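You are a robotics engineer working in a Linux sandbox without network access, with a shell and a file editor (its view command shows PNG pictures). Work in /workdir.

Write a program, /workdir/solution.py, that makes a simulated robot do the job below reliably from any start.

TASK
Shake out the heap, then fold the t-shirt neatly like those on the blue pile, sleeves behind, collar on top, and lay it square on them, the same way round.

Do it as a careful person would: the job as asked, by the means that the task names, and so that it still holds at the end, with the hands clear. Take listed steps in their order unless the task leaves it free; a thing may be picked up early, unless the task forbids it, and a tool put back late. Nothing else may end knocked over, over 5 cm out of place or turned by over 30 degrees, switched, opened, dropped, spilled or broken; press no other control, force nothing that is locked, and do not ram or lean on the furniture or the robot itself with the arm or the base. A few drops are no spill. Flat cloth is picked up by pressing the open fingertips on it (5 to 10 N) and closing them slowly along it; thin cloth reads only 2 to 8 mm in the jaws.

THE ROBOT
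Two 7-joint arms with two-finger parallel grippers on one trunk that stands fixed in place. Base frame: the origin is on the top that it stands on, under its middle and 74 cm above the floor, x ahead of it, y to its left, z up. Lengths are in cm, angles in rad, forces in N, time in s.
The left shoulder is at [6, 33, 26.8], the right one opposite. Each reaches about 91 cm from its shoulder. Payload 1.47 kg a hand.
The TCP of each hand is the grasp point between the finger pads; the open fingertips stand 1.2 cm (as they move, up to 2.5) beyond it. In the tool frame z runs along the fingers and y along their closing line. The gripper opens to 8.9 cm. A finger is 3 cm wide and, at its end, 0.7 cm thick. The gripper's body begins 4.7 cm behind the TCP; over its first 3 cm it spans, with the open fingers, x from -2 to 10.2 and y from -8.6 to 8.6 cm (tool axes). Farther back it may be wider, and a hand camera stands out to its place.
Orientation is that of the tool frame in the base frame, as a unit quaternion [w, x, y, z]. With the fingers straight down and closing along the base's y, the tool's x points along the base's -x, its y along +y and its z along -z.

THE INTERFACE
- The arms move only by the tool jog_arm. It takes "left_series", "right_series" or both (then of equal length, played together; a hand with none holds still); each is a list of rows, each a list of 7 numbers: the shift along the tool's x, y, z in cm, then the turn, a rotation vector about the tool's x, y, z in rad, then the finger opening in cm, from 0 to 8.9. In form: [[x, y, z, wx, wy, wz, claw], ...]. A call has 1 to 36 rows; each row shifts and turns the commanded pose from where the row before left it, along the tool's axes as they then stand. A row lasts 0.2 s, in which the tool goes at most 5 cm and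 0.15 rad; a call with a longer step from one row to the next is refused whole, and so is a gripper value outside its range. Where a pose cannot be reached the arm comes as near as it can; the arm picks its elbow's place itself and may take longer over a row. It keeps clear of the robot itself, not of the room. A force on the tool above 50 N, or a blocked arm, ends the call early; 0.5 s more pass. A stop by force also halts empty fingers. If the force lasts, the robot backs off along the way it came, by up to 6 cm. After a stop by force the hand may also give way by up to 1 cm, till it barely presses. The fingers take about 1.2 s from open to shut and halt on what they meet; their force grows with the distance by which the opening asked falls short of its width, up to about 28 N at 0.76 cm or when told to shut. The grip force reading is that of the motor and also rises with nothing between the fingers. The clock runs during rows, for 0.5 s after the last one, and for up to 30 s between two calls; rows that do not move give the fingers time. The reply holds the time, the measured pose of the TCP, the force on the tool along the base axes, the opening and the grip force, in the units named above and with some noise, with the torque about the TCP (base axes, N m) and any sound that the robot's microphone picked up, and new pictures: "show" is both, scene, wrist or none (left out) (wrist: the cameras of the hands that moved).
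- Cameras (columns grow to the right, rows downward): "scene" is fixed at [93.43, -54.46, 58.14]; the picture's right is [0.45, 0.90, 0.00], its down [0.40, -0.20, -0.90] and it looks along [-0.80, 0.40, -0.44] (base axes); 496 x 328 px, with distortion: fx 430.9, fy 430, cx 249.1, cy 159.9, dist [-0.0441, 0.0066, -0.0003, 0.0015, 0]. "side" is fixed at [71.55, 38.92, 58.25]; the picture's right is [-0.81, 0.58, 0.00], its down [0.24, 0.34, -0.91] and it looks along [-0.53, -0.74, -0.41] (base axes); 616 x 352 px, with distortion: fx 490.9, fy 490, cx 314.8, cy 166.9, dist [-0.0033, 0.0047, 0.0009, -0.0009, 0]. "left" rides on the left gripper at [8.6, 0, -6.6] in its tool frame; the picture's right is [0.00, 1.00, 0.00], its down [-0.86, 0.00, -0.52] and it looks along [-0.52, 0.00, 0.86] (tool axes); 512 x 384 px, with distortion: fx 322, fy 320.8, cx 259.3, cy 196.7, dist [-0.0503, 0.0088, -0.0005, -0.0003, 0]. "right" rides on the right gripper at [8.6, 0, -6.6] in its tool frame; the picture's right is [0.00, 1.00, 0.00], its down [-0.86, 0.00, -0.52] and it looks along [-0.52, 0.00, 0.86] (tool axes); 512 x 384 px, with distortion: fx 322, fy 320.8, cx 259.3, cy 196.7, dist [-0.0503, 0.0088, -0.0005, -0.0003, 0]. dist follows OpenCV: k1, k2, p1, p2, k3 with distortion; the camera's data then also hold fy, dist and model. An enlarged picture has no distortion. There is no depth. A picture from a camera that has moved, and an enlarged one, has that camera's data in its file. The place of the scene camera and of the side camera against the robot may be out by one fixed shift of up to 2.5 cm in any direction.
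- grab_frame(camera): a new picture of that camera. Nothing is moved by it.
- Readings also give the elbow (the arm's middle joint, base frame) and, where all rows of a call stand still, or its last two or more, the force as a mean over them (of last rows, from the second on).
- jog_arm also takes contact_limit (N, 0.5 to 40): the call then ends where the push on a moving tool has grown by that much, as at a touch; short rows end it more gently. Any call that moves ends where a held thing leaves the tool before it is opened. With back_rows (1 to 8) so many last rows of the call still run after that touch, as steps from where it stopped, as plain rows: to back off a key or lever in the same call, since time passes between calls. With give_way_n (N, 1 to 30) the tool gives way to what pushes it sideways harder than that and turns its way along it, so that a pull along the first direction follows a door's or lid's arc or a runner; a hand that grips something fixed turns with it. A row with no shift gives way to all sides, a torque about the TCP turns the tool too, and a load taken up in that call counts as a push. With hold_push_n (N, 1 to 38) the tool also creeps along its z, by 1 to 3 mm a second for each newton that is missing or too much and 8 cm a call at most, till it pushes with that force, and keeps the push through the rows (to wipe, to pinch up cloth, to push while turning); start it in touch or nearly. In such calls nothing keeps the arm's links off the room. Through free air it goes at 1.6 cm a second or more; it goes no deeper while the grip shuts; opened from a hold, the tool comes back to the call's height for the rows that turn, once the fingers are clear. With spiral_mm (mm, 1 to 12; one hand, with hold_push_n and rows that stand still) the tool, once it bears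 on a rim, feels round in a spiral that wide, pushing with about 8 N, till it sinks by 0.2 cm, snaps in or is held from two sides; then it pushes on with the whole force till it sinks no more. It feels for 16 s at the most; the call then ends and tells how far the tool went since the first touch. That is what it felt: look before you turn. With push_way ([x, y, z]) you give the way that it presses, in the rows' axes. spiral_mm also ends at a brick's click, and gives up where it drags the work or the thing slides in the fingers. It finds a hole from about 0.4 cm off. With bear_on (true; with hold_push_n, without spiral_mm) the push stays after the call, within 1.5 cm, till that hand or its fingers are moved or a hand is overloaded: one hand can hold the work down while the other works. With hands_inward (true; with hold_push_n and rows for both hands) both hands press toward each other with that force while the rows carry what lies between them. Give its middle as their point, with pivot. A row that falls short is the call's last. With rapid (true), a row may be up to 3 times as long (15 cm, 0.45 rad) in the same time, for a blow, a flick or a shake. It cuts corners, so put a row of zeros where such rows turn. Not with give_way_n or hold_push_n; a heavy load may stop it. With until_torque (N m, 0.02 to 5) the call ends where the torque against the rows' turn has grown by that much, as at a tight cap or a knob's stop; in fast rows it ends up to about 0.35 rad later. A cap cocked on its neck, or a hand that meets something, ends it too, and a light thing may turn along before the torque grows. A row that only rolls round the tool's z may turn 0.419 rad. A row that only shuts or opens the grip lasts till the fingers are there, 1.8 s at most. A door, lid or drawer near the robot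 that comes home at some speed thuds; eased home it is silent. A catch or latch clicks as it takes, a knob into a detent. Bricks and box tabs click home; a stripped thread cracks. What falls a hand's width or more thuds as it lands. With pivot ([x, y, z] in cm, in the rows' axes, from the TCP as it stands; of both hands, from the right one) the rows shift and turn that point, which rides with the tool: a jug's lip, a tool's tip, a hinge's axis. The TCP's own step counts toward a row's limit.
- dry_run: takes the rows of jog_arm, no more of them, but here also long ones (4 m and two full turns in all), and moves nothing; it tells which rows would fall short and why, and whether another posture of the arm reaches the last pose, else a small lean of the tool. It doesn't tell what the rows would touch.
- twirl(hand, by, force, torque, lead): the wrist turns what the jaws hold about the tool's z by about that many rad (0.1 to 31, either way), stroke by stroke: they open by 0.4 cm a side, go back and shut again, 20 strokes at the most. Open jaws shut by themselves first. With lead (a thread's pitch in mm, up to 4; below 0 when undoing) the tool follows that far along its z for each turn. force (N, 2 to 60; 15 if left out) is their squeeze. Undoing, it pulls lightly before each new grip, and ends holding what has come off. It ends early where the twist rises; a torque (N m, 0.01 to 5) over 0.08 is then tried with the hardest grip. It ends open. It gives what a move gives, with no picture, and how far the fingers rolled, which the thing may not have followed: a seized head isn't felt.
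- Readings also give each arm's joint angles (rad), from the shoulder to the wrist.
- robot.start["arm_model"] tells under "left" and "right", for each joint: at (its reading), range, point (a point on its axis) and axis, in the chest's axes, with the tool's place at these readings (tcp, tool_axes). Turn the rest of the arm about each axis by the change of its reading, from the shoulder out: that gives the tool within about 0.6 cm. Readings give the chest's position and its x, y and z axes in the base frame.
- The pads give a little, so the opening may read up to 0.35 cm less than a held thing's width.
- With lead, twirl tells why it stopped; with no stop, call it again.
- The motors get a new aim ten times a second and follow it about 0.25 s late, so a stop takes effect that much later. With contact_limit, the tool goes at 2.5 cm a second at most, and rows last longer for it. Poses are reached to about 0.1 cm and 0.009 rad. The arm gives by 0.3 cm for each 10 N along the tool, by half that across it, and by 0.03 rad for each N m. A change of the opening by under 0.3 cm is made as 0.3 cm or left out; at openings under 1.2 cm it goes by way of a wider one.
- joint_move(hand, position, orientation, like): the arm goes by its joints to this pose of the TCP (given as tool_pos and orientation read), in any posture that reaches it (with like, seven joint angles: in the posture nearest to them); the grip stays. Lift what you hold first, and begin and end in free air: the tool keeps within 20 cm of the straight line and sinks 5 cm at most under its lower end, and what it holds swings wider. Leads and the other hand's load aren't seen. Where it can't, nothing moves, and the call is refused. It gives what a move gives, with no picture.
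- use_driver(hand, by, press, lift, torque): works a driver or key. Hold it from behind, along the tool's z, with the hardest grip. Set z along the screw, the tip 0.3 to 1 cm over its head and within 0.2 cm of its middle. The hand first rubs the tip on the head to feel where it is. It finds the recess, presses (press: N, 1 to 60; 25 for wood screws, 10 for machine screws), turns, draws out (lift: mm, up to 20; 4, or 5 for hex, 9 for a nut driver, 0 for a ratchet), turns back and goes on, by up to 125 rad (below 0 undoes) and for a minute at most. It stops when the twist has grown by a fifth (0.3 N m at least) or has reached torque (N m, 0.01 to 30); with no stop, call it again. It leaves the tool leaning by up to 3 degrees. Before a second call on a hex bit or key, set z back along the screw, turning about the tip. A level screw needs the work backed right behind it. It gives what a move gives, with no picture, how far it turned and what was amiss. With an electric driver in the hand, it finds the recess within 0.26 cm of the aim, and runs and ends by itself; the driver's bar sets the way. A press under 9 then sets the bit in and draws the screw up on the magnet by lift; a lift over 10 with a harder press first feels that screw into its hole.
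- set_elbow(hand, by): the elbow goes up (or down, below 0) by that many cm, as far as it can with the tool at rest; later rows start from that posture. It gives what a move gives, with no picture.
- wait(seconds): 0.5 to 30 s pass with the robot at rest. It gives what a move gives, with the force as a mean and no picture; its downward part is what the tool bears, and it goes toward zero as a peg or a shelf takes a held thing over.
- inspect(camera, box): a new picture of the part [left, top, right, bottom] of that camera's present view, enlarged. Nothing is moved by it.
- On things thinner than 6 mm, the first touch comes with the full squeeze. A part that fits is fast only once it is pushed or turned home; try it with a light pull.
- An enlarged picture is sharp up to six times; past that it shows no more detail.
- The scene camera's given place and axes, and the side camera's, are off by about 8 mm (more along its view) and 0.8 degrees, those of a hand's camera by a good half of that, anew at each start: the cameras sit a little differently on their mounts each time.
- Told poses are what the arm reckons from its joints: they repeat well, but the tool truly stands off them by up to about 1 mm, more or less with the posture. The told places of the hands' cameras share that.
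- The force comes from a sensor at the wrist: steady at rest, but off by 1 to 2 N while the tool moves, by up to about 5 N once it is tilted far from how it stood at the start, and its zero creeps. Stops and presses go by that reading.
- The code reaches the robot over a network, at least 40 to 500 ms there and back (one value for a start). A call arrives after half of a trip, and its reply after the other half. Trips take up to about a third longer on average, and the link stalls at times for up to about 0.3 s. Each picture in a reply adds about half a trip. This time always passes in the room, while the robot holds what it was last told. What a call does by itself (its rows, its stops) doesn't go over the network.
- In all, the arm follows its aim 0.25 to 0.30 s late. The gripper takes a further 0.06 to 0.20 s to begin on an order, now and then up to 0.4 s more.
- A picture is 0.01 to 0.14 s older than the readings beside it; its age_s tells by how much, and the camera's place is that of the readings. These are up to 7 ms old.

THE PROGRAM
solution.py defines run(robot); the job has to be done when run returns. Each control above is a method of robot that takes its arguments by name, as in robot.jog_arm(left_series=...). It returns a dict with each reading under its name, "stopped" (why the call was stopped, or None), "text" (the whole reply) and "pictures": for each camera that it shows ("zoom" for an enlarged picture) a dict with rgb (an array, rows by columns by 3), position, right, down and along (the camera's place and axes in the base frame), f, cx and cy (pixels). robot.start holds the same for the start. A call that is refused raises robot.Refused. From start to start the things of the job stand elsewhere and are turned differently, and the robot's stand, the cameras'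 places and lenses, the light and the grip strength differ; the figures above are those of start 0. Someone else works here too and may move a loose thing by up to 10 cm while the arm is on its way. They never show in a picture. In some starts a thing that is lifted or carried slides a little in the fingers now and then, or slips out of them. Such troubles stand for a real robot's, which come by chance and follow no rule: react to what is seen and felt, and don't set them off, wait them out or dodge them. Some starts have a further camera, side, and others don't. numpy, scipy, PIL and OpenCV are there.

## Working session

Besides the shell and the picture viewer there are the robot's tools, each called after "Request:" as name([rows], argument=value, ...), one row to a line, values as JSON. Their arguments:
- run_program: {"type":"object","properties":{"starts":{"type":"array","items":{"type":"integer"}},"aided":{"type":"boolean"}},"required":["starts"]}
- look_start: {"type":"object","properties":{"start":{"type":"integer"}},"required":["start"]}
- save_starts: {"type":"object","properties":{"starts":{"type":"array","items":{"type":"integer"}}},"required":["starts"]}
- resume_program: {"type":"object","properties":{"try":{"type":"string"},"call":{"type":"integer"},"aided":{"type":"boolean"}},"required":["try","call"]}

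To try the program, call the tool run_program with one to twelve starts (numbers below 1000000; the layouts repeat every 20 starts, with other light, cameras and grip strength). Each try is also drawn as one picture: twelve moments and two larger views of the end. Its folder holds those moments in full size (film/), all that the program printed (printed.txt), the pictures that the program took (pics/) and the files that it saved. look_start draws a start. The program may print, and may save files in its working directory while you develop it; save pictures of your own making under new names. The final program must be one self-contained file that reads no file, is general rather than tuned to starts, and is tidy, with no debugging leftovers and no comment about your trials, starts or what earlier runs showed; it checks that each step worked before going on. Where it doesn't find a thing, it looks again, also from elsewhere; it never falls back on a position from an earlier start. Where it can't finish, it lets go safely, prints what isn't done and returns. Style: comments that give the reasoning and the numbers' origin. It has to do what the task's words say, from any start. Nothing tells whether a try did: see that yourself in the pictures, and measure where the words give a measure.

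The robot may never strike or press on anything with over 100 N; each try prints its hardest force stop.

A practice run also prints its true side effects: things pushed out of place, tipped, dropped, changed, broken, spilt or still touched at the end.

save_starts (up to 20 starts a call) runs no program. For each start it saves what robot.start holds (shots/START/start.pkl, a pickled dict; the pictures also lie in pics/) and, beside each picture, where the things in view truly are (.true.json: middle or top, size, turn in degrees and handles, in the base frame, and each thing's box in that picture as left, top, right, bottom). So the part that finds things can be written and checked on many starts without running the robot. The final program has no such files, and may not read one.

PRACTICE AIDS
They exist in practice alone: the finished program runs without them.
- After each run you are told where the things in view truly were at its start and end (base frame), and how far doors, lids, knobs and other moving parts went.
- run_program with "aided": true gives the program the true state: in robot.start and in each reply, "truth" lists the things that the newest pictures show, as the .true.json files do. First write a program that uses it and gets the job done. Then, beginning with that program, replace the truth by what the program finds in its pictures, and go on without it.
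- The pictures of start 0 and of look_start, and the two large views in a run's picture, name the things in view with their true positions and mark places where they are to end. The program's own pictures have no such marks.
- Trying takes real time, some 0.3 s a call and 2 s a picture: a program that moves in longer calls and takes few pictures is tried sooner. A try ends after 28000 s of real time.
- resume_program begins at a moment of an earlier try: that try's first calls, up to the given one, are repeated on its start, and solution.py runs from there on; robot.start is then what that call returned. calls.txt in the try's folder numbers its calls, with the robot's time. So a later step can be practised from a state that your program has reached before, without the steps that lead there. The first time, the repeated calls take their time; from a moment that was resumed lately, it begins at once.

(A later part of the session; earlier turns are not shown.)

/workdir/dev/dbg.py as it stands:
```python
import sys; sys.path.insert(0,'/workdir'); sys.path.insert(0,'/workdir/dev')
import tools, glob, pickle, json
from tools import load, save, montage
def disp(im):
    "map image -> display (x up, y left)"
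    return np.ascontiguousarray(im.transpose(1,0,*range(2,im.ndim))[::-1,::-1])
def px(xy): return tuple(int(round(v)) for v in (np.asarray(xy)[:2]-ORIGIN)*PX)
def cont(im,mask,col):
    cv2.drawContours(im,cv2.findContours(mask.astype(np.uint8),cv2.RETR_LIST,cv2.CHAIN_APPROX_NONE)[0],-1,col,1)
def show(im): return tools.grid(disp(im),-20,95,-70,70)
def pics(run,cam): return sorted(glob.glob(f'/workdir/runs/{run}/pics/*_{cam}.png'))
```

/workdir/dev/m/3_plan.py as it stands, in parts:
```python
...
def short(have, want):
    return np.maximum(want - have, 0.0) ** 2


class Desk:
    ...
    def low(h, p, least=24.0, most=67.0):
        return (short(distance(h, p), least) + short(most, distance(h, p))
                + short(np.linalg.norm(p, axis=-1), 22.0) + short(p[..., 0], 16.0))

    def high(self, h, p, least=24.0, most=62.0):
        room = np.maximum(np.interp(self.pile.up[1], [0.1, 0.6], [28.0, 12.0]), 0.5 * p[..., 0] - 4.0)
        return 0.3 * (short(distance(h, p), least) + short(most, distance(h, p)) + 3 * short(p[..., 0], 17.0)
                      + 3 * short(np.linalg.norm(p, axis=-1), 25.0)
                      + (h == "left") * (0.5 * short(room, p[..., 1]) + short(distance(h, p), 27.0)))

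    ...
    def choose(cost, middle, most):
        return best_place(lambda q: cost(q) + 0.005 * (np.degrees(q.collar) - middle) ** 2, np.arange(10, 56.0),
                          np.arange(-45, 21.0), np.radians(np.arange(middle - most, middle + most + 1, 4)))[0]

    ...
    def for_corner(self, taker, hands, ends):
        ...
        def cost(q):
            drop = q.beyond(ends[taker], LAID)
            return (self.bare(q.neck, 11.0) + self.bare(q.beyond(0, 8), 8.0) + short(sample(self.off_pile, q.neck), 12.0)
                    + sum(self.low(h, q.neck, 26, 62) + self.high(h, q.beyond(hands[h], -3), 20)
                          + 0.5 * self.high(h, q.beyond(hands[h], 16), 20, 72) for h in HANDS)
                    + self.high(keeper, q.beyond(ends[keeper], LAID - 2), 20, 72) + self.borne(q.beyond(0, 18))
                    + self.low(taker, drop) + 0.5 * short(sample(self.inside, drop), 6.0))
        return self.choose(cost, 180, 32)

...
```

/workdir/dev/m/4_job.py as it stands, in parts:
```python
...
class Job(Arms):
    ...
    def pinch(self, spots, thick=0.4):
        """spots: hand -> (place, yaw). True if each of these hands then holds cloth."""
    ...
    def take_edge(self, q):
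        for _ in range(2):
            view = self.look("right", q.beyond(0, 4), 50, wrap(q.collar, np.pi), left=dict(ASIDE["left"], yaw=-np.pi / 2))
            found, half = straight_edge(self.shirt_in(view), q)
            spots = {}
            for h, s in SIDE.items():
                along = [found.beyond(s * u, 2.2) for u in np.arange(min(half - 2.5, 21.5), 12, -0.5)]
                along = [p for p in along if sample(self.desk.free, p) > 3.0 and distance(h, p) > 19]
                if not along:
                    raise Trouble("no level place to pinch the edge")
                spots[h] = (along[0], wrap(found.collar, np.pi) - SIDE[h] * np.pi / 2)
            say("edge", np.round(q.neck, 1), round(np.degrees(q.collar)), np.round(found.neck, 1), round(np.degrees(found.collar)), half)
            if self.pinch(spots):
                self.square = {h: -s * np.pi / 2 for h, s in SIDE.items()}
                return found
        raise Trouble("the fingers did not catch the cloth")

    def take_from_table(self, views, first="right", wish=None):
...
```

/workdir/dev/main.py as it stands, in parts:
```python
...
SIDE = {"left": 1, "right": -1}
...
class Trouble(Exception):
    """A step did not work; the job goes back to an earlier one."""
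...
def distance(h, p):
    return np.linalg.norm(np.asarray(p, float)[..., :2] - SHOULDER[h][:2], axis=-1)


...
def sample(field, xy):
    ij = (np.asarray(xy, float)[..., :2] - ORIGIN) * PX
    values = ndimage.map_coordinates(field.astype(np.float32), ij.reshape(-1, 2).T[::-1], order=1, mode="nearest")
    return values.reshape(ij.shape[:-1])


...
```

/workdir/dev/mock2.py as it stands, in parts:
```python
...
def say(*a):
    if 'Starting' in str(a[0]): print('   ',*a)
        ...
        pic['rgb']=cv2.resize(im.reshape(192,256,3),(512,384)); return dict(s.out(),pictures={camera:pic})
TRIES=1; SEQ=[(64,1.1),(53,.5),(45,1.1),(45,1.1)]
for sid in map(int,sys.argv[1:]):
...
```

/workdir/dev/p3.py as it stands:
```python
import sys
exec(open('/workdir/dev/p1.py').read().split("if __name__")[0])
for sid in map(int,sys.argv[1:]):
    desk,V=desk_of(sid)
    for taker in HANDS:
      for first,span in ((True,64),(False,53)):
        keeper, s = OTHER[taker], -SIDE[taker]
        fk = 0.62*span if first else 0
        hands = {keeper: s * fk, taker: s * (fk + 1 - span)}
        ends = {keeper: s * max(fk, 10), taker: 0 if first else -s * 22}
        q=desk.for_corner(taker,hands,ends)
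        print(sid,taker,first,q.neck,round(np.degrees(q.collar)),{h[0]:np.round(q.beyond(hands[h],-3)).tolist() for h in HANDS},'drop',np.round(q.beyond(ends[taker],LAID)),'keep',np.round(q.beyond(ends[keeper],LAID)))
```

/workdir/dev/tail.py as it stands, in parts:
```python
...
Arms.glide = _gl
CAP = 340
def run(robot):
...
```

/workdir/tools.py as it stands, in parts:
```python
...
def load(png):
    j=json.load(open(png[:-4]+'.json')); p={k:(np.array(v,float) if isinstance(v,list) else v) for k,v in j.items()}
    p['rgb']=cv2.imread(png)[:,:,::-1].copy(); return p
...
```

```bash
cd /workdir/dev; python3 - <<'E'
import re
p='m/3_plan.py'; s=open(p).read()
s=s.replace("""+ self.low(taker, drop) + 0.5 * short(sample(self.inside, drop), 6.0))
        return self.choose(cost, 180, 32)""","""+ self.low(taker, drop) + 0.5 * short(sample(self.inside, drop), 6.0))
        return self.choose(cost, 180, 48)""")
s=s.replace("(0.5 * short(room, p[..., 1]) + short(distance(h, p), 27.0))","(0.5 * short(room, p[..., 1]) + 4 * short(room + 3, p[..., 1]) + short(distance(h, p), 27.0))")
open(p,'w').write(s)
p='m/4_job.py'; s=open(p).read()
s=s.replace("""            spots = {}
            for h, s in SIDE.items():
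                along""","""            say("edge", np.round(q.neck, 1), round(np.degrees(q.collar)), np.round(found.neck, 1), round(np.degrees(found.collar)), half)
            if not 21.0 < half < 26.5:
                raise Trouble("the crease is not as long as the t-shirt is wide")
            spots = {}
            for h, s in SIDE.items():
                along""")
s=s.replace("""            say("edge", np.round(q.neck, 1), round(np.degrees(q.collar)), np.round(found.neck, 1), round(np.degrees(found.collar)), half)
            if self.pinch(spots):""","""            if self.pinch(spots):""")
open(p,'w').write(s)
E
./mk tail.py; python3 p3.py 9 17 2 5; sed -i 's/SEQ=\[(64,1.1),(53,.5),(45,1.1),(45,1.1)\]/SEQ=[(64,1.1),(53,.5)]+[(53,0)]*int(os.environ.get("X",0))+[(45,1.1),(45,1.1)]/' mock2.py;  for s in 9 17; do (X=1 python3 mock2.py $s > /tmp/m_$s.txt 2>&1 &) ; done; sleep 45; cat /tmp/m_{9,17}.txt | cut -c1-170
```

```text
9 left True [ 26. -13.] 180 {'l': [23.0, 10.0], 'r': [23.0, -53.0]} drop [ 53. -13.] keep [ 53. -53.]
9 left False [25. -6.] 132 {'l': [62.0, 31.0], 'r': [23.0, -4.0]} drop [ 59. -11.] keep [ 36. -33.]
9 right True [ 31. -24.] 184 {'l': [25.0, 15.0], 'r': [30.0, -47.0]} drop [ 58. -22.] keep [55. 17.]
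9 right False [27. 12.] 180 {'l': [24.0, 12.0], 'r': [24.0, -40.0]} drop [ 54. -10.] keep [54. 22.]
17 left True [ 26. -13.] 180 {'l': [23.0, 10.0], 'r': [23.0, -53.0]} drop [ 53. -13.] keep [ 53. -53.]
17 left False [24. -7.] 132 {'l': [61.0, 30.0], 'r': [22.0, -5.0]} drop [ 58. -12.] keep [ 35. -34.]
17 right True [ 31. -24.] 192 {'l': [20.0, 14.0], 'r': [33.0, -47.0]} drop [ 57. -18.] keep [49. 20.]
17 right False [ 23. -12.] 212 {'l': [20.0, -14.0], 'r': [48.0, -58.0]} drop [ 58. -16.] keep [41. 11.]
2 left True [ 26. -13.] 180 {'l': [23.0, 10.0], 'r': [23.0, -53.0]} drop [ 53. -13.] keep [ 53. -53.]
2 left False [ 30. -24.] 176 {'l': [31.0, 28.0], 'r': [27.0, -24.0]} drop [58. -4.] keep [ 56. -36.]
2 right True [ 29. -21.] 176 {'l': [29.0, 19.0], 'r': [24.0, -44.0]} drop [ 56. -23.] keep [59. 17.]
2 right False [ 26. -11.] 180 {'l': [23.0, -11.0], 'r': [23.0, -63.0]} drop [ 53. -33.] keep [53. -1.]
5 left True [ 26. -13.] 180 {'l': [23.0, 10.0], 'r': [23.0, -53.0]} drop [ 53. -13.] keep [ 53. -53.]
5 left False [ 32. -23.] 176 {'l': [33.0, 29.0], 'r': [29.0, -23.0]} drop [60. -3.] keep [ 58. -35.]
5 right True [ 31. -23.] 180 {'l': [28.0, 17.0], 'r': [28.0, -46.0]} drop [ 58. -23.] keep [58. 17.]
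5 right False [ 25. -13.] 180 {'l': [22.0, -13.0], 'r': [22.0, -65.0]} drop [ 52. -35.] keep [52. -3.]
9
   23 26 take_hem/regrasp/call ik 0.0 0.0 pan 16 gap 29 pole 20 dq 0.18 j7 2.3 [ 53 -13  11] [ 51 -53  18]
   32 15 take_hem/regrasp/glide/call ik 0.0 0.0 pan 16 gap 36 pole 16 dq 0.10 j7 2.4 [25 12 64] [ 25 -40  64]
   42 22 take_hem/regrasp/glide/call ik 0.0 0.0 pan 10 gap 38 pole 21 dq 0.18 j7 2.5 [63 30 64] [23 -5 64]
   56 17 crease/take_edge/pinch/call ik 0.0 0.0 pan 16 gap 28 pole 20 dq 0.18 j7 1.3 [31 11  8] [ 31 -31   8]
   59 11 cross_fold/call ik 0.0 0.0 pan 16 gap 29 pole 29 dq 0.20 j7 1.5 [39 11 42] [ 39 -31  42]
   calls 74 t 251
17
   20 36 take_hem/hold_out/stretch/call ik 0.0 0.0 pan 14 gap 29 pole 16 dq 0.04 j7 2.1 [30  5 68] [ 30 -59  68]
   23 26 take_hem/regrasp/call ik 0.0 0.0 pan 16 gap 29 pole 20 dq 0.18 j7 2.1 [ 53 -13  11] [ 51 -53  18]
   40 36 take_hem/hold_out/stretch/call ik 0.0 0.0 pan 16 gap 29 pole 16 dq 0.04 j7 1.8 [30  0 68] [ 30 -53  68]
   42 22 take_hem/regrasp/glide/call ik 0.0 0.0 pan 10 gap 37 pole 24 dq 0.17 j7 2.5 [61 29 64] [22 -5 64]
   53 33 crease/call ik 0.0 0.0 pan 14 gap 30 pole 25 dq 0.14 j7 1.6 [43 15  8] [ 49 -29   8]
   56 17 crease/take_edge/pinch/call ik 0.0 0.0 pan 13 gap 26 pole 20 dq 0.19 j7 1.4 [25 11  7] [ 31 -31   7]
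   59 11 cross_fold/call ik 0.0 0.0 pan 13 gap 28 pole 26 dq 0.25 j7 1.6 [33 12 42] [ 39 -29  42]
   calls 74 t 248
```

```bash
cd /workdir/dev; python3 - <<'E'
p='m/3_plan.py'; s=open(p).read()
s=s.replace("return self.choose(cost, 180, 48)","return self.choose(cost, 180, 32)")
s=s.replace(" + 4 * short(room + 3, p[..., 1])","")
open(p,'w').write(s)
E
sed -i 's/^CAP = 340/CAP = 300/' tail.py; ./mk tail.py; cp -r m m_020
```

```text
(no output)
```

Request:
run_program(starts=[2,9,12,0,5,19], aided=true)

```text
start 2: the program ran to its end; ended at 302 s after 97 calls; force stops 0; side effects: cook tee is still touched; picture: runs/020_start2/film.png
truly, at the start (base frame, cm): blue t-shirt middle [47.7, -9.5, 4.4], its own corners (two of the hem, then the upper outer ends) [[57.1, -8.4, 0.5], [46.7, -11.5, 0.2], [55.4, 3.5, 1.2], [54.7, -15.4, 0.1]], the middle of its top edge [36.5, -6.6, 0.4], 12% lying open; folded blue t-shirt middle [35.0, 27.3, 2.9], turned 88.0 degrees; folded blue t-shirt middle [33.3, 27.2, 0.9], turned 86.0 degrees
truly, at the end (base frame, cm): blue t-shirt middle [30.1, 2.0, 36.5], its own corners (two of the hem, then the upper outer ends) [[24.8, -21.1, 60.2], [27.1, -23.5, 19.3], [30.6, 9.7, 0.1], [33.1, 28.3, 61.3]], the middle of its top edge [34.4, 10.7, 32.4], 10% lying open

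start 9: the program ran to its end; ended at 140 s after 54 calls; force stops 0; side effects: cook tee is still touched; picture: runs/020_start9/film.png
truly, at the start (base frame, cm): blue t-shirt middle [34.1, -31.6, 4.4], its own corners (two of the hem, then the upper outer ends) [[42.2, -36.5, 0.5], [32.1, -32.5, 0.2], [48.2, -26.1, 1.2], [36.0, -40.5, 0.1]], the middle of its top edge [27.1, -22.3, 0.4], 12% lying open; folded blue t-shirt middle [55.9, -2.3, 2.9], turned 47.0 degrees; folded blue t-shirt middle [54.3, -1.6, 0.9], turned 45.0 degrees
truly, at the end (base frame, cm): blue t-shirt middle [31.3, -42.9, 15.6], its own corners (two of the hem, then the upper outer ends) [[27.5, -23.1, 0.2], [37.5, -42.2, 1.1], [35.2, -47.3, 49.9], [35.0, -31.9, 0.1]], the middle of its top edge [27.8, -51.7, 20.8], 13% lying open

start 12: the program ran to its end; ended at 305 s after 100 calls; force stops 0; side effects: cook tee is still touched; picture: runs/020_start12/film.png
truly, at the start (base frame, cm): blue t-shirt middle [46.7, -12.5, 4.4], its own corners (two of the hem, then the upper outer ends) [[56.1, -12.7, 0.5], [45.4, -14.3, 0.2], [56.0, -0.6, 1.2], [52.9, -19.2, 0.1]], the middle of its top edge [36.0, -8.2, 0.4], 12% lying open; folded blue t-shirt middle [45.0, 27.0, 2.9], turned 87.0 degrees; folded blue t-shirt middle [43.4, 27.1, 0.9], turned 84.0 degrees
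truly, at the end (base frame, cm): blue t-shirt middle [32.9, -22.2, 47.1], its own corners (two of the hem, then the upper outer ends) [[33.0, 1.1, 65.3], [29.6, -22.3, 29.4], [36.1, -34.9, 56.4], [37.7, -8.2, 20.6]], the middle of its top edge [34.7, -18.0, 45.1], 15% lying open

start 0: the program ran to its end; ended at 301 s after 89 calls; force stops 0; side effects: cook tee is still touched; picture: runs/020_start0/film.png
truly, at the start (base frame, cm): blue t-shirt middle [33.0, -25.4, 4.4], its own corners (two of the hem, then the upper outer ends) [[40.4, -31.2, 0.5], [30.9, -26.1, 0.2], [47.7, -21.5, 1.2], [33.9, -34.5, 0.1]], the middle of its top edge [27.1, -15.4, 0.4], 12% lying open; folded blue t-shirt middle [56.6, 3.1, 2.9], turned 46.0 degrees; folded blue t-shirt middle [55.0, 3.9, 0.9], turned 44.0 degrees
truly, at the end (base frame, cm): blue t-shirt middle [37.4, -19.1, 50.9], its own corners (two of the hem, then the upper outer ends) [[35.8, -20.2, 85.6], [38.8, -24.8, 47.0], [44.6, -17.7, 19.5], [35.0, -24.2, 42.6]], the middle of its top edge [37.9, -11.4, 28.0], 7% lying open; folded blue t-shirt middle [56.6, 3.1, 2.9], turned 46.0 degrees; folded blue t-shirt middle [55.0, 3.9, 0.9], turned 44.0 degrees

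start 5: the program ran to its end; ended at 302 s after 91 calls; force stops 0; side effects: cook tee is still touched; picture: runs/020_start5/film.png
truly, at the start (base frame, cm): blue t-shirt middle [51.7, -10.5, 4.4], its own corners (two of the hem, then the upper outer ends) [[61.1, -9.5, 0.4], [50.6, -12.4, 0.2], [59.5, 2.5, 1.2], [58.6, -16.3, 0.1]], the middle of its top edge [40.5, -7.4, 0.4], 12% lying open; folded blue t-shirt middle [36.1, 28.3, 2.9], turned 94.0 degrees; folded blue t-shirt middle [34.6, 27.4, 0.9], turned 91.0 degrees
truly, at the end (base frame, cm): blue t-shirt middle [33.8, -29.6, 11.7], its own corners (two of the hem, then the upper outer ends) [[36.4, -37.8, 49.5], [29.1, -40.5, 6.6], [40.9, -6.0, 0.5], [35.7, -27.0, 0.7]], the middle of its top edge [32.2, -14.0, 2.7], 18% lying open; folded blue t-shirt middle [34.6, 27.4, 0.9], turned 91.0 degrees; folded blue t-shirt middle [36.1, 28.3, 2.9], turned 94.0 degrees

start 19: the program ran to its end; ended at 303 s after 94 calls; force stops 0; side effects: cook tee is still touched; picture: runs/020_start19/film.png
truly, at the start (base frame, cm): blue t-shirt middle [36.5, -9.2, 4.4], its own corners (two of the hem, then the upper outer ends) [[45.7, -7.3, 0.5], [35.6, -11.2, 0.2], [43.1, 4.5, 1.2], [43.9, -14.4, 0.1]], the middle of its top edge [25.1, -7.1, 0.4], 12% lying open; folded blue t-shirt middle [42.2, 28.8, 2.9], turned 91.0 degrees; folded blue t-shirt middle [40.5, 28.3, 0.9], turned 89.0 degrees
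truly, at the end (base frame, cm): blue t-shirt middle [32.8, -16.3, 54.2], its own corners (two of the hem, then the upper outer ends) [[41.8, -11.8, 29.4], [29.5, 2.9, 65.5], [31.8, -45.9, 65.8], [30.8, 6.0, 65.5]], the middle of its top edge [26.9, -23.7, 45.6], 15% lying open
```

```bash
cd /workdir; ./lg 020 2 9 12 0 5 19; python3 tl.py 020 2 9 12 0 5 19
```

```text
== 2
18 pile [34.4 27.3] 88.1 3.92 0.43;25 heap tip right [54.2 5. ] [53.2 3.2];52 corner left [36. -8.] [25.8 -8.8] [26.2 -11. ];76 span 67.4;83 glided;97 untwist left;101 corner left [28. -11.] [24.2 -5.8] [25.8 -7.2];103 Starting again: the left arm fell short of its aim | l [27,-15,36] o4.47 r [51,-56,18] o0.43 q3 1.2 -1.9 ["left hand out of reach,approached as far as the arm can: row 1 (row 1: the arm would meet;106 untwist right;121 corner left [36. -8.] [39. -6.5] [38. -8.5];147 span 72.3;153 glided;167 untwist left;167 Starting again: it found no way there; nothing moved | l [26,-16,36] o8.87 r [51,-60,18] o0.41 q3 1.5 -1.2 [];170 untwist left;186 untwist left;187 corner left [36. -8.] [34.2 -5. ] [33. -6.8];213 span 72.9;220 glided;234 corner left [28. -12.] [22. -11.8] [23.8 -13. ];256 span 64.9;263 glided;274 corner right [28. -14.] [22.5 -28.2] [24.5 -29.2];294 span 49.2;301 glided;301 CRASH cap | l [32,28,64] o0.32 r [26,-20,64] o0.52 q3 -0.1 -0.4 ;
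== 9
18 pile [55.1 -2.7] 47.4 3.93 0.37;23 heap tip right [47.5 -24.5] [45.8 -25.2];60 Starting again: the lowest corner is not in view | l [28,-26,36] o8.88 r [33,-56,32] o0.51 q3 0.2 -0.7 [];84 Starting again: the lowest corner is not in view | l [28,-26,36] o8.85 r [33,-56,32] o0.51 q3 0.5 -0.8 [];111 Starting again: the lowest corner is not in view | l [28,-26,36] o8.88 r [33,-56,32] o0.51 q3 0.9 -0.9 [];132 untwist left;132 Starting again: it found no way there; nothing moved | l [27,-20,36] o8.85 r [33,-48,52] o0.51 q3 1.8 -0.7 [];135 untwist left;
== 12
19 pile [44.5 26.9] 86.4 3.87 0.43;24 heap tip right [55. 1.] [54. -0.8];52 corner left [36. -8.] [32.5 -9.2] [31.8 -11.5];80 span 76.7;87 glided;102 corner left [36. -2.] [30.5 -3.2] [32. -4.8];125 span 64.2;132 glided;143 corner right [27. -15.] [24. -28.2] [25.8 -29.8];168 span 47.7;171 - take_hem;175 glided;188 edge [29. -13.] 180 [32.3 -15.8] 169 20.25;188 Starting again: the crease is not as long as the t-shirt is wide | l [52,22,36] o8.88 r [31,-13,40] o8.88 q3 -1.8 -0.2 [];191 untwist left;209 heap tip right [66.2 -19.5] [63.8 -16.8];245 corner left [36. -16.] [29.5 -25.2] [30.2 -27.2];267 span 56.0;274 glided;289 corner left [28. -7.] [18.8 -9.8] [20.8 -10.8];305 CRASH cap | l [31,0,68] o0.36 r [31,-38,68] o0.32 q3 -0.3 -2.9 ;
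== 0
19 pile [56.3 2.9] 45.3 3.86 0.71;23 heap tip right [47. -19.8] [45.2 -20.5];51 corner left [33. -16.] [29.5 -20.5] [28.2 -22.5];80 span 71.6;87 glided;102 corner left [28. -11.] [21.8 -11.5] [23.2 -13. ];129 span 62.4;136 glided;148 corner right [26. 9.] [17. 0.8] [19. -0.2];171 span 50.2;178 glided;192 untwist left;192 Starting again: it found no way there; nothing moved | l [25,-17,36] o8.88 r [40,-37,25] o0.60 q3 -1.5 -1.0 [];195 untwist left;217 untwist left;217 Starting again: it found no way there; nothing moved | l [30,-18,36] o8.88 r [33,-45,52] o0.55 q3 1.6 -0.6 [];221 untwist left;242 corner left [33. -16.] [40.5 -17.5] [40.5 -19.8];267 span 72.7;274 glided;288 Starting again: no corner came to lie apart | l [26,-16,36] o8.85 r [51,-60,18] o0.55 q3 -0.8 -1.1 [];300 CRASH cap | l [52,22,36] o8.88 r [33,-21,88] o0.55 q3 -1.4 -0.1 ;
== 5
20 pile [36. 27.7] 93.5 3.89 0.35;27 heap tip right [58.5 3.2] [57.5 1.5];57 corner left [36. -9.] [31.5 -4.8] [30.8 -7. ];83 span 66.6;90 glided;104 untwist left;109 corner left [28. -11.] [25.5 -4.2] [27.2 -5.8];142 span 62.3;149 glided;160 corner right [27. -16.] [23.2 -31.8] [25.2 -32.8];183 span 51.5;190 glided;203 corner left [34.2 -20.1] [31.8 -22.8] [33.8 -21.8];220 span 43.6;223 - take_hem;227 glided;241 edge [29. -14.] 180 [31.2 -8.2] 179 15.25;241 Starting again: the crease is not as long as the t-shirt is wide | l [52,22,36] o8.89 r [31,-14,40] o8.89 q3 -0.1 -0.3 [];258 heap tip right [47.8 -38.5] [48.5 -36.5];295 corner left [36. -9.] [42. -6.2] [41.5 -8.5];301 CRASH cap | l [42,-8,8] o4.52 r [36,-38,52] o0.31 q3 -0.1 -0.2 ;
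== 19
18 pile [41.2 29. ] 90.7 3.86 0.46;24 heap tip right [41. 5.2] [40.5 3.2];50 corner left [36. -9.] [28.8 -10.5] [29.2 -12.5];74 span 67.2;80 glided;94 corner left [28. -11.] [22.8 -6.2] [24.2 -7.8];121 span 63.6;128 glided;138 corner right [27. -15.] [23.2 -33. ] [25. -34.2];160 span 50.4;167 glided;180 Starting again: the left arm fell short of its aim | l [46,-7,28] o8.85 r [50,-32,25] o0.36 q3 -1.6 -1.3 ['left hand out of reach,approached as far as the arm can: row 9 (row 9: joint 1 at its end;182 While letting go: the left arm fell short of its aim;197 corner left [36. -9.] [39.5 -13.2] [40. -15.5];219 span 65.8;226 glided;241 corner left [28. -11.] [26.5 -24.2] [28.8 -24.8];261 span 46.3;267 glided;277 corner right [27. -15.] [20.8 -10.2] [22. -12.];299 span 52.7;302 CRASH cap | l [30,6,68] o0.36 r [30,-46,68] o0.48 q3 -0.5 -0.2 ;
== 2
53[r=S0/2] l->H0/3 67.4; 102[r=S0/3] l->S1/3 FAIL(the left arm fell short )
 122[r=S0/3] l->H0/1 72.3; FAIL(it found no way there; n)
 188[r=S0/3] l->H0/1 72.9; 234[r=S0/2] l->S1/2 64.9; 274[l=S1/3] r->H0/4 49.2;
== 9
55[r=S0/3] 60[r=S0/3] FAIL(the lowest corner is not)
 81[r=S0/3] 85[r=S0/3] FAIL(the lowest corner is not)
 106[r=S0/3] 111[r=S0/3] FAIL(the lowest corner is not)
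 FAIL(it found no way there; n)

== 12
53[r=S0/2] l->H0/1 76.7; 103[r=S0/2] l->S1/3 64.2; 144[l=S1/3] r->H0/1 47.7; TAKE_HEM FAIL(the crease is not as lon)
 240[r=S0/14] 241[r=S0/14] 246[r=S0/14] l->S1/4 56.0; 289[r=S0/12] l->H0/2
== 0
51[r=S0/3] l->H0/1 71.6; 102[r=S0/3] l->S1/2 62.4; 148[l=S1/3] r->H0/1 50.2; FAIL(it found no way there; n)
 FAIL(it found no way there; n)
 243[r=H0/4] l->S0/3 72.7; 289[r=H0/4] FAIL(no corner came to lie ap)

== 5
57[r=S0/3] l->H0/1 66.6; 110[r=S0/3] l->S1/2 62.3; 160[l=S1/3] r->H0/2 51.5; 204[r=H0/4] l->H1/5 43.6; TAKE_HEM FAIL(the crease is not as lon)
 295[r=H0/3] l->S0/1
== 19
51[r=S0/3] l->H0/2 67.2; 95[r=S0/3] l->S1/3 63.6; 139[l=S1/3] r->H0/4 50.4; FAIL(the left arm fell short )
 198[r=H0/8] l->S0/4 65.8; 241[r=H0/8] l->S1/3 46.3; 278[l=S1/3] r->S0/3 52.7;
```

```bash
cd /workdir/dev; cat sn.py | head -40; python3 sn.py 4 400 020 5:195-245 12:135-190 9:50-90
```

```text
exec(open('/workdir/dev/main.py').read()); exec(open('/workdir/dev/dbg.py').read())
import re,ast
def snaps(run,s):
    F=sorted(pics(f'{run}_start{s}','left')+pics(f'{run}_start{s}','right'))[2:]; out=[]
    for l in open(f'/workdir/runs/{run}_start{s}/log.txt'):
        m=re.match(r'\[t ([\d.]+) w \d+\] T (\w) (\[\[.*?\]\]) (\[.*?\]) .*\| l (\[.*?\]) o(\S+) r (\[.*?\]) o(\S+)',l)
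        if m: out.append((float(m[1]),m[2],np.array(ast.literal_eval(m[3])+[ast.literal_eval(m[4])])))
    res=[];k=0
    for t,h,C in out:
        while k<len(F) and not F[k].split('_')[-1].startswith(h): k+=1
        res.append((t,F[k],C)); k+=1
    return res
def marked(f,C):
    p=load(f); im=p['rgb'].copy()
    for n,c in zip(['H0','H1','S0','S1','N'],C):
        uv=project(p,c).astype(int); cv2.circle(im,tuple(map(int,uv)),4,(255,0,0),-1); cv2.putText(im,n,(int(uv[0])+5,int(uv[1])),0,.6,(255,255,0),2)
    return im
if __name__=='__main__':
    cols,w,run=int(sys.argv[1]),int(sys.argv[2]),sys.argv[3]; ims=[];labs=[]
    for a in sys.argv[4:]:
        s,ts=a.split(':'); S=snaps(run,s)
        for t in ts.split(','):
            lo,hi=(map(float,t.split('-')) if '-' in t else (float(t)-1.1,float(t)+1.1))
            for tt,f,C in S:
                if lo<=tt<=hi: ims.append(marked(f,C)); labs.append(f'{s} t{tt:.0f}')
    save('/workdir/v/o.jpg',montage(ims,cols,(w,w*3//4),labs))
```

View /workdir/v/o.jpg

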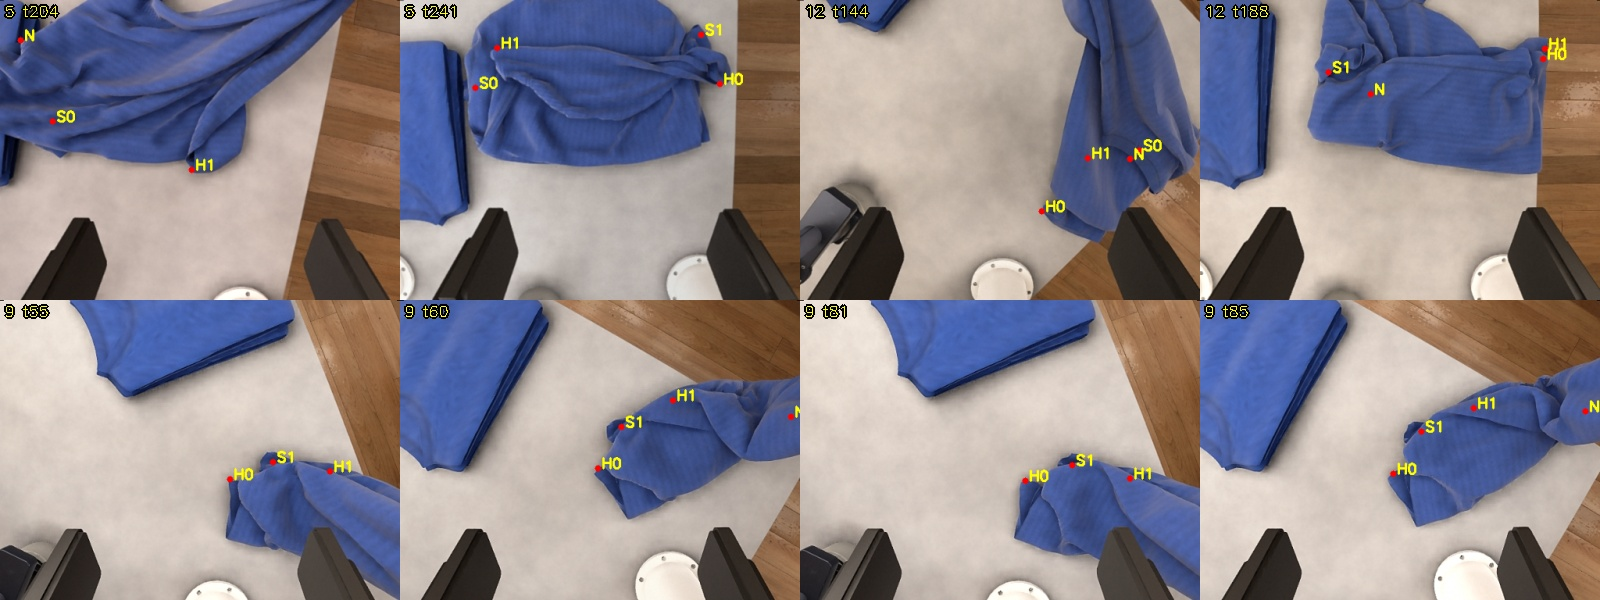

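```bash
cd /workdir; head -c 1500 runs/020_start2/calls.txt; echo; ls runs/020_start2 runs/020_start2/pics | head -30; P=1 W=330 ./lg 020 2 19 | grep -v "^.* T " | cut -c1-330; python3 - <<'E'
import pickle
d=pickle.load(open('/workdir/shots/2/start.pkl','rb'))
for h in ('left','right'):
    print(h,[(j['range']) for j in d['arm_model'][h]['joints']] if 'joints' in d['arm_model'][h] else d['arm_model'][h])
E
```

```text
1 3.7 s joint_move
2 9.1 s joint_move
3 9.2 s grab_frame
4 9.4 s grab_frame
5 11.7 s jog_arm
6 11.7 s grab_frame
7 14.2 s jog_arm
8 17.6 s jog_arm
9 18.6 s jog_arm
10 22.1 s jog_arm
11 25.0 s jog_arm
12 25.1 s grab_frame
13 29.1 s jog_arm
14 31.7 s jog_arm
15 34.9 s jog_arm
16 36.7 s jog_arm
17 41.1 s jog_arm
18 44.0 s jog_arm
19 46.0 s jog_arm
20 50.0 s jog_arm
21 52.9 s jog_arm
22 52.9 s grab_frame
23 58.2 s jog_arm
24 60.9 s jog_arm
25 64.2 s jog_arm
26 69.7 s jog_arm
27 76.6 s jog_arm
28 79.6 s jog_arm
29 83.2 s jog_arm
30 83.3 s grab_frame
31 89.5 s jog_arm
32 91.7 s jog_arm
33 97.0 s jog_arm
34 101.8 s joint_move
35 101.9 s grab_frame
36 103.4 s jog_arm
37 106.0 s jog_arm
38 106.9 s joint_move
39 112.2 s jog_arm
40 115.1 s jog_arm
41 116.3 s jog_arm
42 119.5 s jog_arm
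43 121.9 s jog_arm
44 122.0 s grab_frame
45 128.5 s jog_arm
46 131.1 s jog_arm
47 134.7 s jog_arm
48 139.2 s jog_arm
49 147.2 s jog_arm
50 150.2 s jog_arm
51 153.9 s jog_arm
52 153.9 s grab_frame
53 160.0 s jog_arm
54 162.2 s jog_arm
55 167.4 s jog_arm
56 170.5 s jog_arm
57 171.3 s joint_move
58 176.7 s jog_arm
59 179.6 s jog_arm
60 180.8 s jog_arm
61 183.9 s jog_arm
62 186.4 s jog_arm
63 187.6 s joint_move
64 187.6 s grab_frame
65 194.2 s jog_arm
66 196.8 s jog_arm
67 200.6 s jog_arm
68 205.4 s jog_arm
69 213.7 s jog_arm
70 216.6 s jog_arm
71 220.3 s jog_arm
72 220.3 s grab_frame
73 226.6 s jog_arm
74 228.8 s jog_arm
75 234.0 s jog_arm
76 234.1 s grab_frame
77 238.7 s jog_arm
78 241.3 s jog_arm
79 244.8 s
runs/020_start2:
calls.txt
film
film.png
log.txt
pics
printed.txt
solution.py

runs/020_start2/pics:
000_left.json
000_left.png
000_right.json
000_right.png
000_scene.json
000_scene.png
000_side.json
000_side.png
004_left.json
004_left.png
005_right.json
005_right.png
007_left.json
007_left.png
015_right.json
015_right.png
029_left.json
029_left.png
042_scene.json
042_scene.png
== 2
18 pile [34.4 27.3] 88.1 3.92 0.43 | l [35,27,15] o4.47 r [40,-30,56] o8.87 q3 -1.1 -0.0 
25 heap tip right [54.2 5. ] [53.2 3.2] | l [52,22,36] o8.87 r [49,-3,42] o8.87 q3 -1.2 0.2 
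52 corner left [36. -8.] [25.8 -8.8] [26.2 -11. ] | l [34,-11,36] o8.87 r [36,-37,52] o0.52 q3 -1.1 -0.2 
76 span 67.4 | l [31,15,67] o0.61 r [31,-53,68] o0.43 q3 -0.5 -0.5 
83 glided | l [21,11,56] o0.55 r [21,-56,56] o0.43 q3 -0.5 -0.6 
97 untwist left | l [27,-15,36] o8.87 r [51,-56,18] o0.43 q3 -1.5 -1.9 
101 corner left [28. -11.] [24.2 -5.8] [25.8 -7.2] | l [27,-15,36] o8.87 r [51,-56,18] o0.43 q3 1.2 -1.9 
103 Starting again: the left arm fell short of its aim | l [27,-15,36] o4.47 r [51,-56,18] o0.43 q3 1.2 -1.9 ["left hand out of reach,approached as far as the arm can: row 1 (row 1: the arm would meet the robot's body; short by 1.1 cm and 0.122 rad)"]
106 untwist right | l [27,-15,48] o4.00 r [51,-56,18] o0.43 q3 1.2 -1.9 
121 corner left [36. -8.] [39. -6.5] [38. -8.5] | l [34,-11,36] o8.84 r [36,-37,52] o0.41 q3 1.3 -0.6 
147 span 72.3 | l [31,17,67] o0.52 r [31,-55,68] o0.41 q3 0.3 -0.5 
153 glided | l [21,12,56] o0.49 r [21,-60,56] o0.41 q3 1.0 -0.6 
167 untwist left | l [26,-16,36] o8.87 r [51,-60,18] o0.41 q3 1.5 -1.2 
167 Starting again: it found no way there; nothing moved | l [26,-16,36] o8.87 r [51,-60,18] o0.41 q3 1.5 -1.2 []
170 untwist left | l [26,-15,48] o3.97 r [51,-60,18] o0.41 q3 1.5 -1.2 
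186 untwist left | l [34,-11,36] o8.87 r [36,-37,52] o0.35 q3 1.6 -0.6 
187 corner left [36. -8.] [34.2 -5. ] [33. -6.8] | l [34,-11,36] o8.87 r [36,-37,52] o0.35 q3 1.3 -0.6 
213 span 72.9 | l [31,17,67] o0.43 r [31,-55,68] o0.35 q3 0.2 -0.3 
220 glided | l [21,12,56] o0.43 r [21,-60,56] o0.35 q3 1.0 -0.4 
234 corner left [28. -12.] [22. -11.8] [23.8 -13. ] | l [26,-15,36] o8.84 r [51,-60,18] o0.35 q3 0.5 -1.1 
256 span 64.9 | l [31,13,67] o0.35 r [31,-52,68] o0.35 q3 0.0 -0.3 
263 glided | l [24,-11,64] o0.35 r [24,-75,64] o0.35 q3 0.8 -0.4 
274 corner right [28. -14.] [22.5 -28.2] [24.5 -29.2] | l [51,-1,25] o0.35 r [29,-13,37] o8.87 q3 0.6 -0.5 
294 span 49.2 | l [31,6,68] o0.32 r [31,-43,68] o0.52 q3 0.3 -0.2 
301 glided | l [32,28,64] o0.32 r [26,-20,64] o0.52 q3 -0.1 -0.4 
301 CRASH cap | l [32,28,64] o0.32 r [26,-20,64] o0.52 q3 -0.1 -0.4 
== 19
18 pile [41.2 29. ] 90.7 3.86 0.46 | l [42,30,15] o4.48 r [40,-30,56] o8.88 q3 -1.2 -0.0 
24 heap tip right [41. 5.2] [40.5 3.2] | l [52,22,36] o8.88 r [36,-3,42] o8.88 q3 -1.3 0.2 
50 corner left [36. -9.] [28.8 -10.5] [29.2 -12.5] | l [34,-12,36] o8.88 r [36,-38,52] o0.53 q3 -1.0 -0.3 
74 span 67.2 | l [31,14,68] o0.73 r [30,-54,68] o0.53 q3 -0.5 -0.4 
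80 glided | l [21,11,56] o0.67 r [21,-56,56] o0.53 q3 -0.4 -0.6 
94 corner left [28. -11.] [22.8 -6.2] [24.2 -7.8] | l [27,-15,36] o8.88 r [51,-55,18] o0.53 q3 -1.4 -1.8 
121 span 63.6 | l [30,12,68] o0.39 r [30,-52,68] o0.53 q3 -0.5 -0.5 
128 glided | l [23,-12,64] o0.39 r [23,-75,64] o0.53 q3 -0.3 -0.8 
138 corner right [27. -15.] [23.2 -33. ] [25. -34.2] | l [50,-2,25] o0.39 r [29,-13,37] o8.88 q3 -0.7 -0.3 
160 span 50.4 | l [30,5,68] o0.39 r [30,-45,68] o0.36 q3 -0.4 -0.3 
167 glided | l [31,30,64] o0.39 r [25,-19,64] o0.36 q3 -0.5 -0.3 
180 Starting again: the left arm fell short of its aim | l [46,-7,28] o8.85 r [50,-32,25] o0.36 q3 -1.6 -1.3 ['left hand out of reach,approached as far as the arm can: row 9 (row 9: joint 1 at its end (1 is at the shoulder); short by 1.6 cm and 0.105 rad)']
182 While letting go: the left arm fell short of its aim | l [46,-7,31] o4.00 r [50,-32,25] o0.36 q3 -1.6 -1.3 
197 corner left [36. -9.] [39.5 -13.2] [40. -15.5] | l [34,-12,36] o8.85 r [36,-38,52] o0.36 q3 -1.0 -0.7 
219 span 65.8 | l [30,13,68] o0.67 r [30,-53,68] o0.36 q3 -0.4 -0.3 
226 glided | l [21,10,56] o0.64 r [21,-55,56] o0.36 q3 -0.1 -0.3 
241 corner left [28. -11.] [26.5 -24.2] [28.8 -24.8] | l [27,-15,36] o8.88 r [51,-54,18] o0.36 q3 -1.1 -1.1 
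261 span 46.3 | l [30,3,68] o0.36 r [30,-43,68] o0.36 q3 -0.5 -0.2 
267 glided | l [23,-12,64] o0.36 r [23,-57,64] o0.36 q3 -0.4 -0.2 
277 corner right [27. -15.] [20.8 -10.2] [22. -12.] | l [50,-2,25] o0.36 r [29,-13,37] o8.88 q3 -0.7 -0.5 
299 span 52.7 | l [30,7,68] o0.36 r [30,-46,68] o0.48 q3 -0.5 -0.1 
302 CRASH cap | l [30,6,68] o0.36 r [30,-46,68] o0.48 q3 -0.5 -0.2 
left {'at': [0.84282, -0.26983, -0.17837, 2.10347, -0.04992, 1.30359, -2.45865], 'range': [[-3.05433, 3.05433], [-2.02458, 2.05949], [-3.05433, 3.05433], [-0.05236, 3.15905], [-3.05433, 3.05433], [-1.65806, 3.10669], [-3.05433, 3.05433]], 'point': [[6.0, 33.0, 0.0], [6.0, 33.0, 0.0], [0.8, 38.83, 28.24], [4.81, 35.73, 29.62], [32.24, 13.87, 28.07], [32.24, 13.87, 28.07], [38.15, 9.07, 18.37]], 'axis': [[0.0, 0.0, -1.0], [0.7465, 0.6654, 0.0], [0.1774, -0.199, -0.9638], [0.6209, 0.7824, -0.0473], [-0.7478, 0.6094, 0.2634], [0.6319, 0.7751, 0.0009], [-0.0011, -0.0003, 1.0]], 'slides': [False, False, False, False, False, False, False], 'tcp': [38.16, 9.07, 3.39], 'tool_axes': [[-1.0, 0.0011, -0.0011], [0.0011, 1.0, 0.0003], [0.0011, 0.0003, -1.0]]}
right {'at': [1.06099, -0.5901, -0.42673, 2.2342, -0.233, 1.45787, -2.41466], 'range': [[-3.05433, 3.05433], [-2.02458, 2.05949], [-3.05433, 3.05433], [-0.05236, 3.15905], [-3.05433, 3.05433], [-1.65806, 3.10669], [-3.05433, 3.05433]], 'point': [[6.0, -33.0, 0.0], [6.0, -33.0, 0.0], [-1.96, -47.23, 24.35], [1.88, -44.82, 27.01], [29.15, -23.0, 30.64], [29.15, -23.0, 30.64], [34.82, -17.94, 20.94]], 'axis': [[0.0, 0.0, 1.0], [-0.8728, 0.488, 0.0], [-0.2715, -0.4856, 0.8309], [-0.6267, 0.7445, 0.2303], [0.7427, 0.66, -0.1127], [-0.6642, 0.7476, 0.0008], [-0.0006, 0.0006, -1.0]], 'slides': [False, False, False, False, False, False, False], 'tcp': [34.81, -17.93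, 5.96], 'tool_axes': [[-1.0, 0.0004, 0.0006], [0.0004, 1.0, 0.0006], [-0.0006, 0.0006, -1.0]]}
```

```bash
cd /workdir/dev; cat armk.py; sed -n '/def take_lowest/,/def crease/p' m_018/4_job.py; sed -n '/def for_tip/,/def for_crease/p' m_018/3_plan.py; python3 ../tl.py 018 2 9 12 0 5 19 2>/dev/null | head -40; ls ../runs | tail -32 | tr '\n' ' '
```

```text
class Arm:
    def __init__(self, model, chest):
        self.at = np.array(model["at"])
        self.range = np.array(model["range"])
        self.point = np.array(model["point"]) + chest
        self.axis = np.array([unit(a) for a in model["axis"]])
        self.tcp = np.array(model["tcp"]) + chest
        self.axes = np.array(model["tool_axes"]).T
        self.shoulder = self.point[0]

    def forward(self, q):
        R, t = np.eye(3), np.zeros(3)
        pts, axs = [], []
        for p, a, d in zip(self.point, self.axis, np.asarray(q) - self.at):
            pts.append(R @ p + t)
            axs.append(R @ a)
            K = np.array([[0, -a[2], a[1]], [a[2], 0, -a[0]], [-a[1], a[0], 0]])
            J = np.eye(3) + np.sin(d) * K + (1 - np.cos(d)) * K @ K
            t = t + R @ (p - J @ p)
            R = R @ J
        return R @ self.tcp + t, R @ self.axes, np.array(pts), np.array(axs)

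    def solve(self, p, R, q, rounds=60):
        q = np.array(q, float)
        for _ in range(rounds):
            at, M, pts, axs = self.forward(q)
            err = np.r_[p - at, 30 * Rotation.from_matrix(R @ M.T).as_rotvec()]
            if np.linalg.norm(err) < 0.05:
                break
            J = np.vstack([np.cross(axs, at - pts).T, 30 * axs.T])
            step = J.T @ np.linalg.solve(J @ J.T + 4 * np.eye(6), err)
            q = np.clip(q + step * min(1, 0.3 / np.abs(step).max()), self.range[:, 0] + 0.05, self.range[:, 1] - 0.05)
        return q, float(np.linalg.norm(err))


    def take_lowest(self, h):
        q = self.desk.for_tip(h)
        self.hang(h, q.beyond(0, 4))
        self.go({h: to(lift3(q.beyond(0, -4), 82))})
        for s, z in ((28, 52), (36, 32)):
            self.go({h: to(lift3(q.beyond(0, s), z)), "v": 3.5})
            if self.take_corner(OTHER[h], q.beyond(0, s - 29), q.up, 19):
                return
        raise Trouble("the lowest corner is not in view")

    def lay_out(self, q, hands, drop, most, least):
        taker = OTHER[self.keeper]
        end = self.pair(q, {h: SIDE[h] * max(abs(u), 22) for h, u in hands.items()}, LAID - 2, max(least - 26, 20))
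        end[taker] = self.pair(q, drop, LAID, 12)[taker]
        steep = (most - least) / 3
        self.glide(self.pair(q, hands, -steep, most + 4))
        self.go({**self.pair(q, hands, -steep, most + 1), "v": 2}, {**self.pair(q, hands, 0, least + 1), "v": 3},
                {**self.pair(q, hands, 16, least - 14), "v": 3.5}, {**end, "v": 3.5})
        self.release([taker])

    def hem_in(self, cloth, q):
        try:
            hem, half = straight_edge(cloth, q)
        except Trouble:
            return False
        beside = max(sample(cloth, hem(s * (half + 5), NECK - 3)) for s in (1, -1))
        say("hem?", half, beside)
        return 18.5 < half < 27 and beside < 0.5

    def take_hem(self):
        self.take_lowest("left" if self.holds("left") else "right")
        taker, s = OTHER[self.keeper], SIDE[self.keeper]
        sleeves = False
        for _ in range(5):
            span = self.hold_out(self.desk.for_holding(), 62, 44, 86)
            side = span < 59
            sleeves = sleeves and not side and span < 75
            from_keeper, most, least = (14, 68, 52) if side else (span / 2, 57, 57) if sleeves else (0.62 * span, 52, 38)
            hands = {self.keeper: s * from_keeper, taker: s * (from_keeper + 1 - span)}
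            drop = {self.keeper: s * 15, taker: -s * (15 if side or sleeves else 0)}
            q = self.desk.for_hem(taker, hands, drop) if sleeves else self.desk.for_corner(taker, hands, drop)
            self.lay_out(q, hands, drop, most, least)
            middle = Place(q.beyond((hands[taker] + hands[self.keeper]) / 2, 0), q.collar)
            view = self.look(taker, (middle.neck + q.neck) / 2 - 3 * q.up, 50, wrap(q.collar, np.pi), 0.7)
            if self.hem_in(self.shirt_in(view), middle):
                self.go({self.keeper: self.pair(middle, drop, LAID, 12)[self.keeper], "v": 3.5})
                self.release([self.keeper])
                return self.take_edge(middle)
            out = unit(q.beyond(-s * 0.3 * (not side), -1) - q.neck)
            if not self.take_corner(taker, (middle.neck + q.neck) / 2, out, 30, view):
                raise Trouble("no corner came to lie apart")
            sleeves = not sleeves or (q.neck - self.pos(taker)[:2]) @ q.up > 8
        self.keeper = taker
        raise Trouble("the two sleeves were not caught")

    def crease(self):
    def for_tip(self, holder):
        def cost(q):
            return (self.bare(q.neck, 16.0) + self.bare(q.beyond(0, 14), 8.0) + self.borne(q.beyond(0, 30))
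                    + self.low(OTHER[holder], q.neck, 30, 58) + short(q.neck[:, 0], 32.0)
                    + self.high(holder, q.beyond(0, -4), 28, 56) + self.high(holder, q.beyond(0, 28), 30))
        return self.choose(cost, [180 + 90 * SIDE[holder]], 32)

    def for_holding(self):
        def cost(q):
            return short(q.neck[:, 0], 30.0) + sum(
                self.high(h, q.beyond(s * 38, 0), 28, 46) + 0.3 * self.bare(q.beyond(s * 13, 0), 8.0) for h, s in SIDE.items())
        return self.choose(cost, [180], 16)

    def laying(self, q, taker, hands, drop):
        keeper, end = OTHER[taker], q.beyond(drop[taker], LAID)
        return (sum(self.high(h, q.beyond(hands[h], -4), 20) + 0.5 * self.high(h, q.beyond(hands[h], 16), 20, 72) for h in HANDS)
                + self.high(keeper, q.beyond(SIDE[keeper] * max(abs(hands[keeper]), 22), LAID - 2), 20, 72)
                + self.low(taker, end) + 0.5 * short(sample(self.inside, end), 6.0) + self.borne(q.beyond(0, 18)))

    def for_corner(self, taker, hands, drop):
        def cost(q):
            return (self.bare(q.neck, 12.0) + self.bare(q.beyond(0, 8), 10.0) + short(sample(self.off_pile, q.neck), 14.0)
                    + self.low(taker, q.neck, 28, 60) + self.laying(q, taker, hands, drop))
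        return self.choose(cost, [0, 180], 40)

    def for_hem(self, taker, hands, drop):
        def cost(q):
            return self.laying(q, taker, hands, drop) + self.bare(q.neck, 10.0) + sum(
                3 * self.bare(q.beyond(s * 21, 2), 6.0) + 2 * self.low(h, q.beyond(s * 21, 0), 24) + self.borne(q.beyond(s * 21, 16))
                + self.low(h, q.beyond(drop[h], LAID)) + 0.5 * short(sample(self.inside, q.beyond(drop[h], LAID)), 6.0)
                for h, s in SIDE.items())
        return self.choose(cost, [0, 180], 24)

    def for_crease(self):
== 2
013_start5 014_start0 014_start1 014_start12 014_start14 014_start15 014_start17 014_start19 014_start2 014_start5 014_start6 014_start8 014_start9 016_start0 016_start12 016_start2 016_start9 017_start2 017_start9 018_start0 018_start12 018_start19 018_start2 018_start5 018_start9 019_start5 020_start0 020_start12 020_start19 020_start2 020_start5 020_start9 
```

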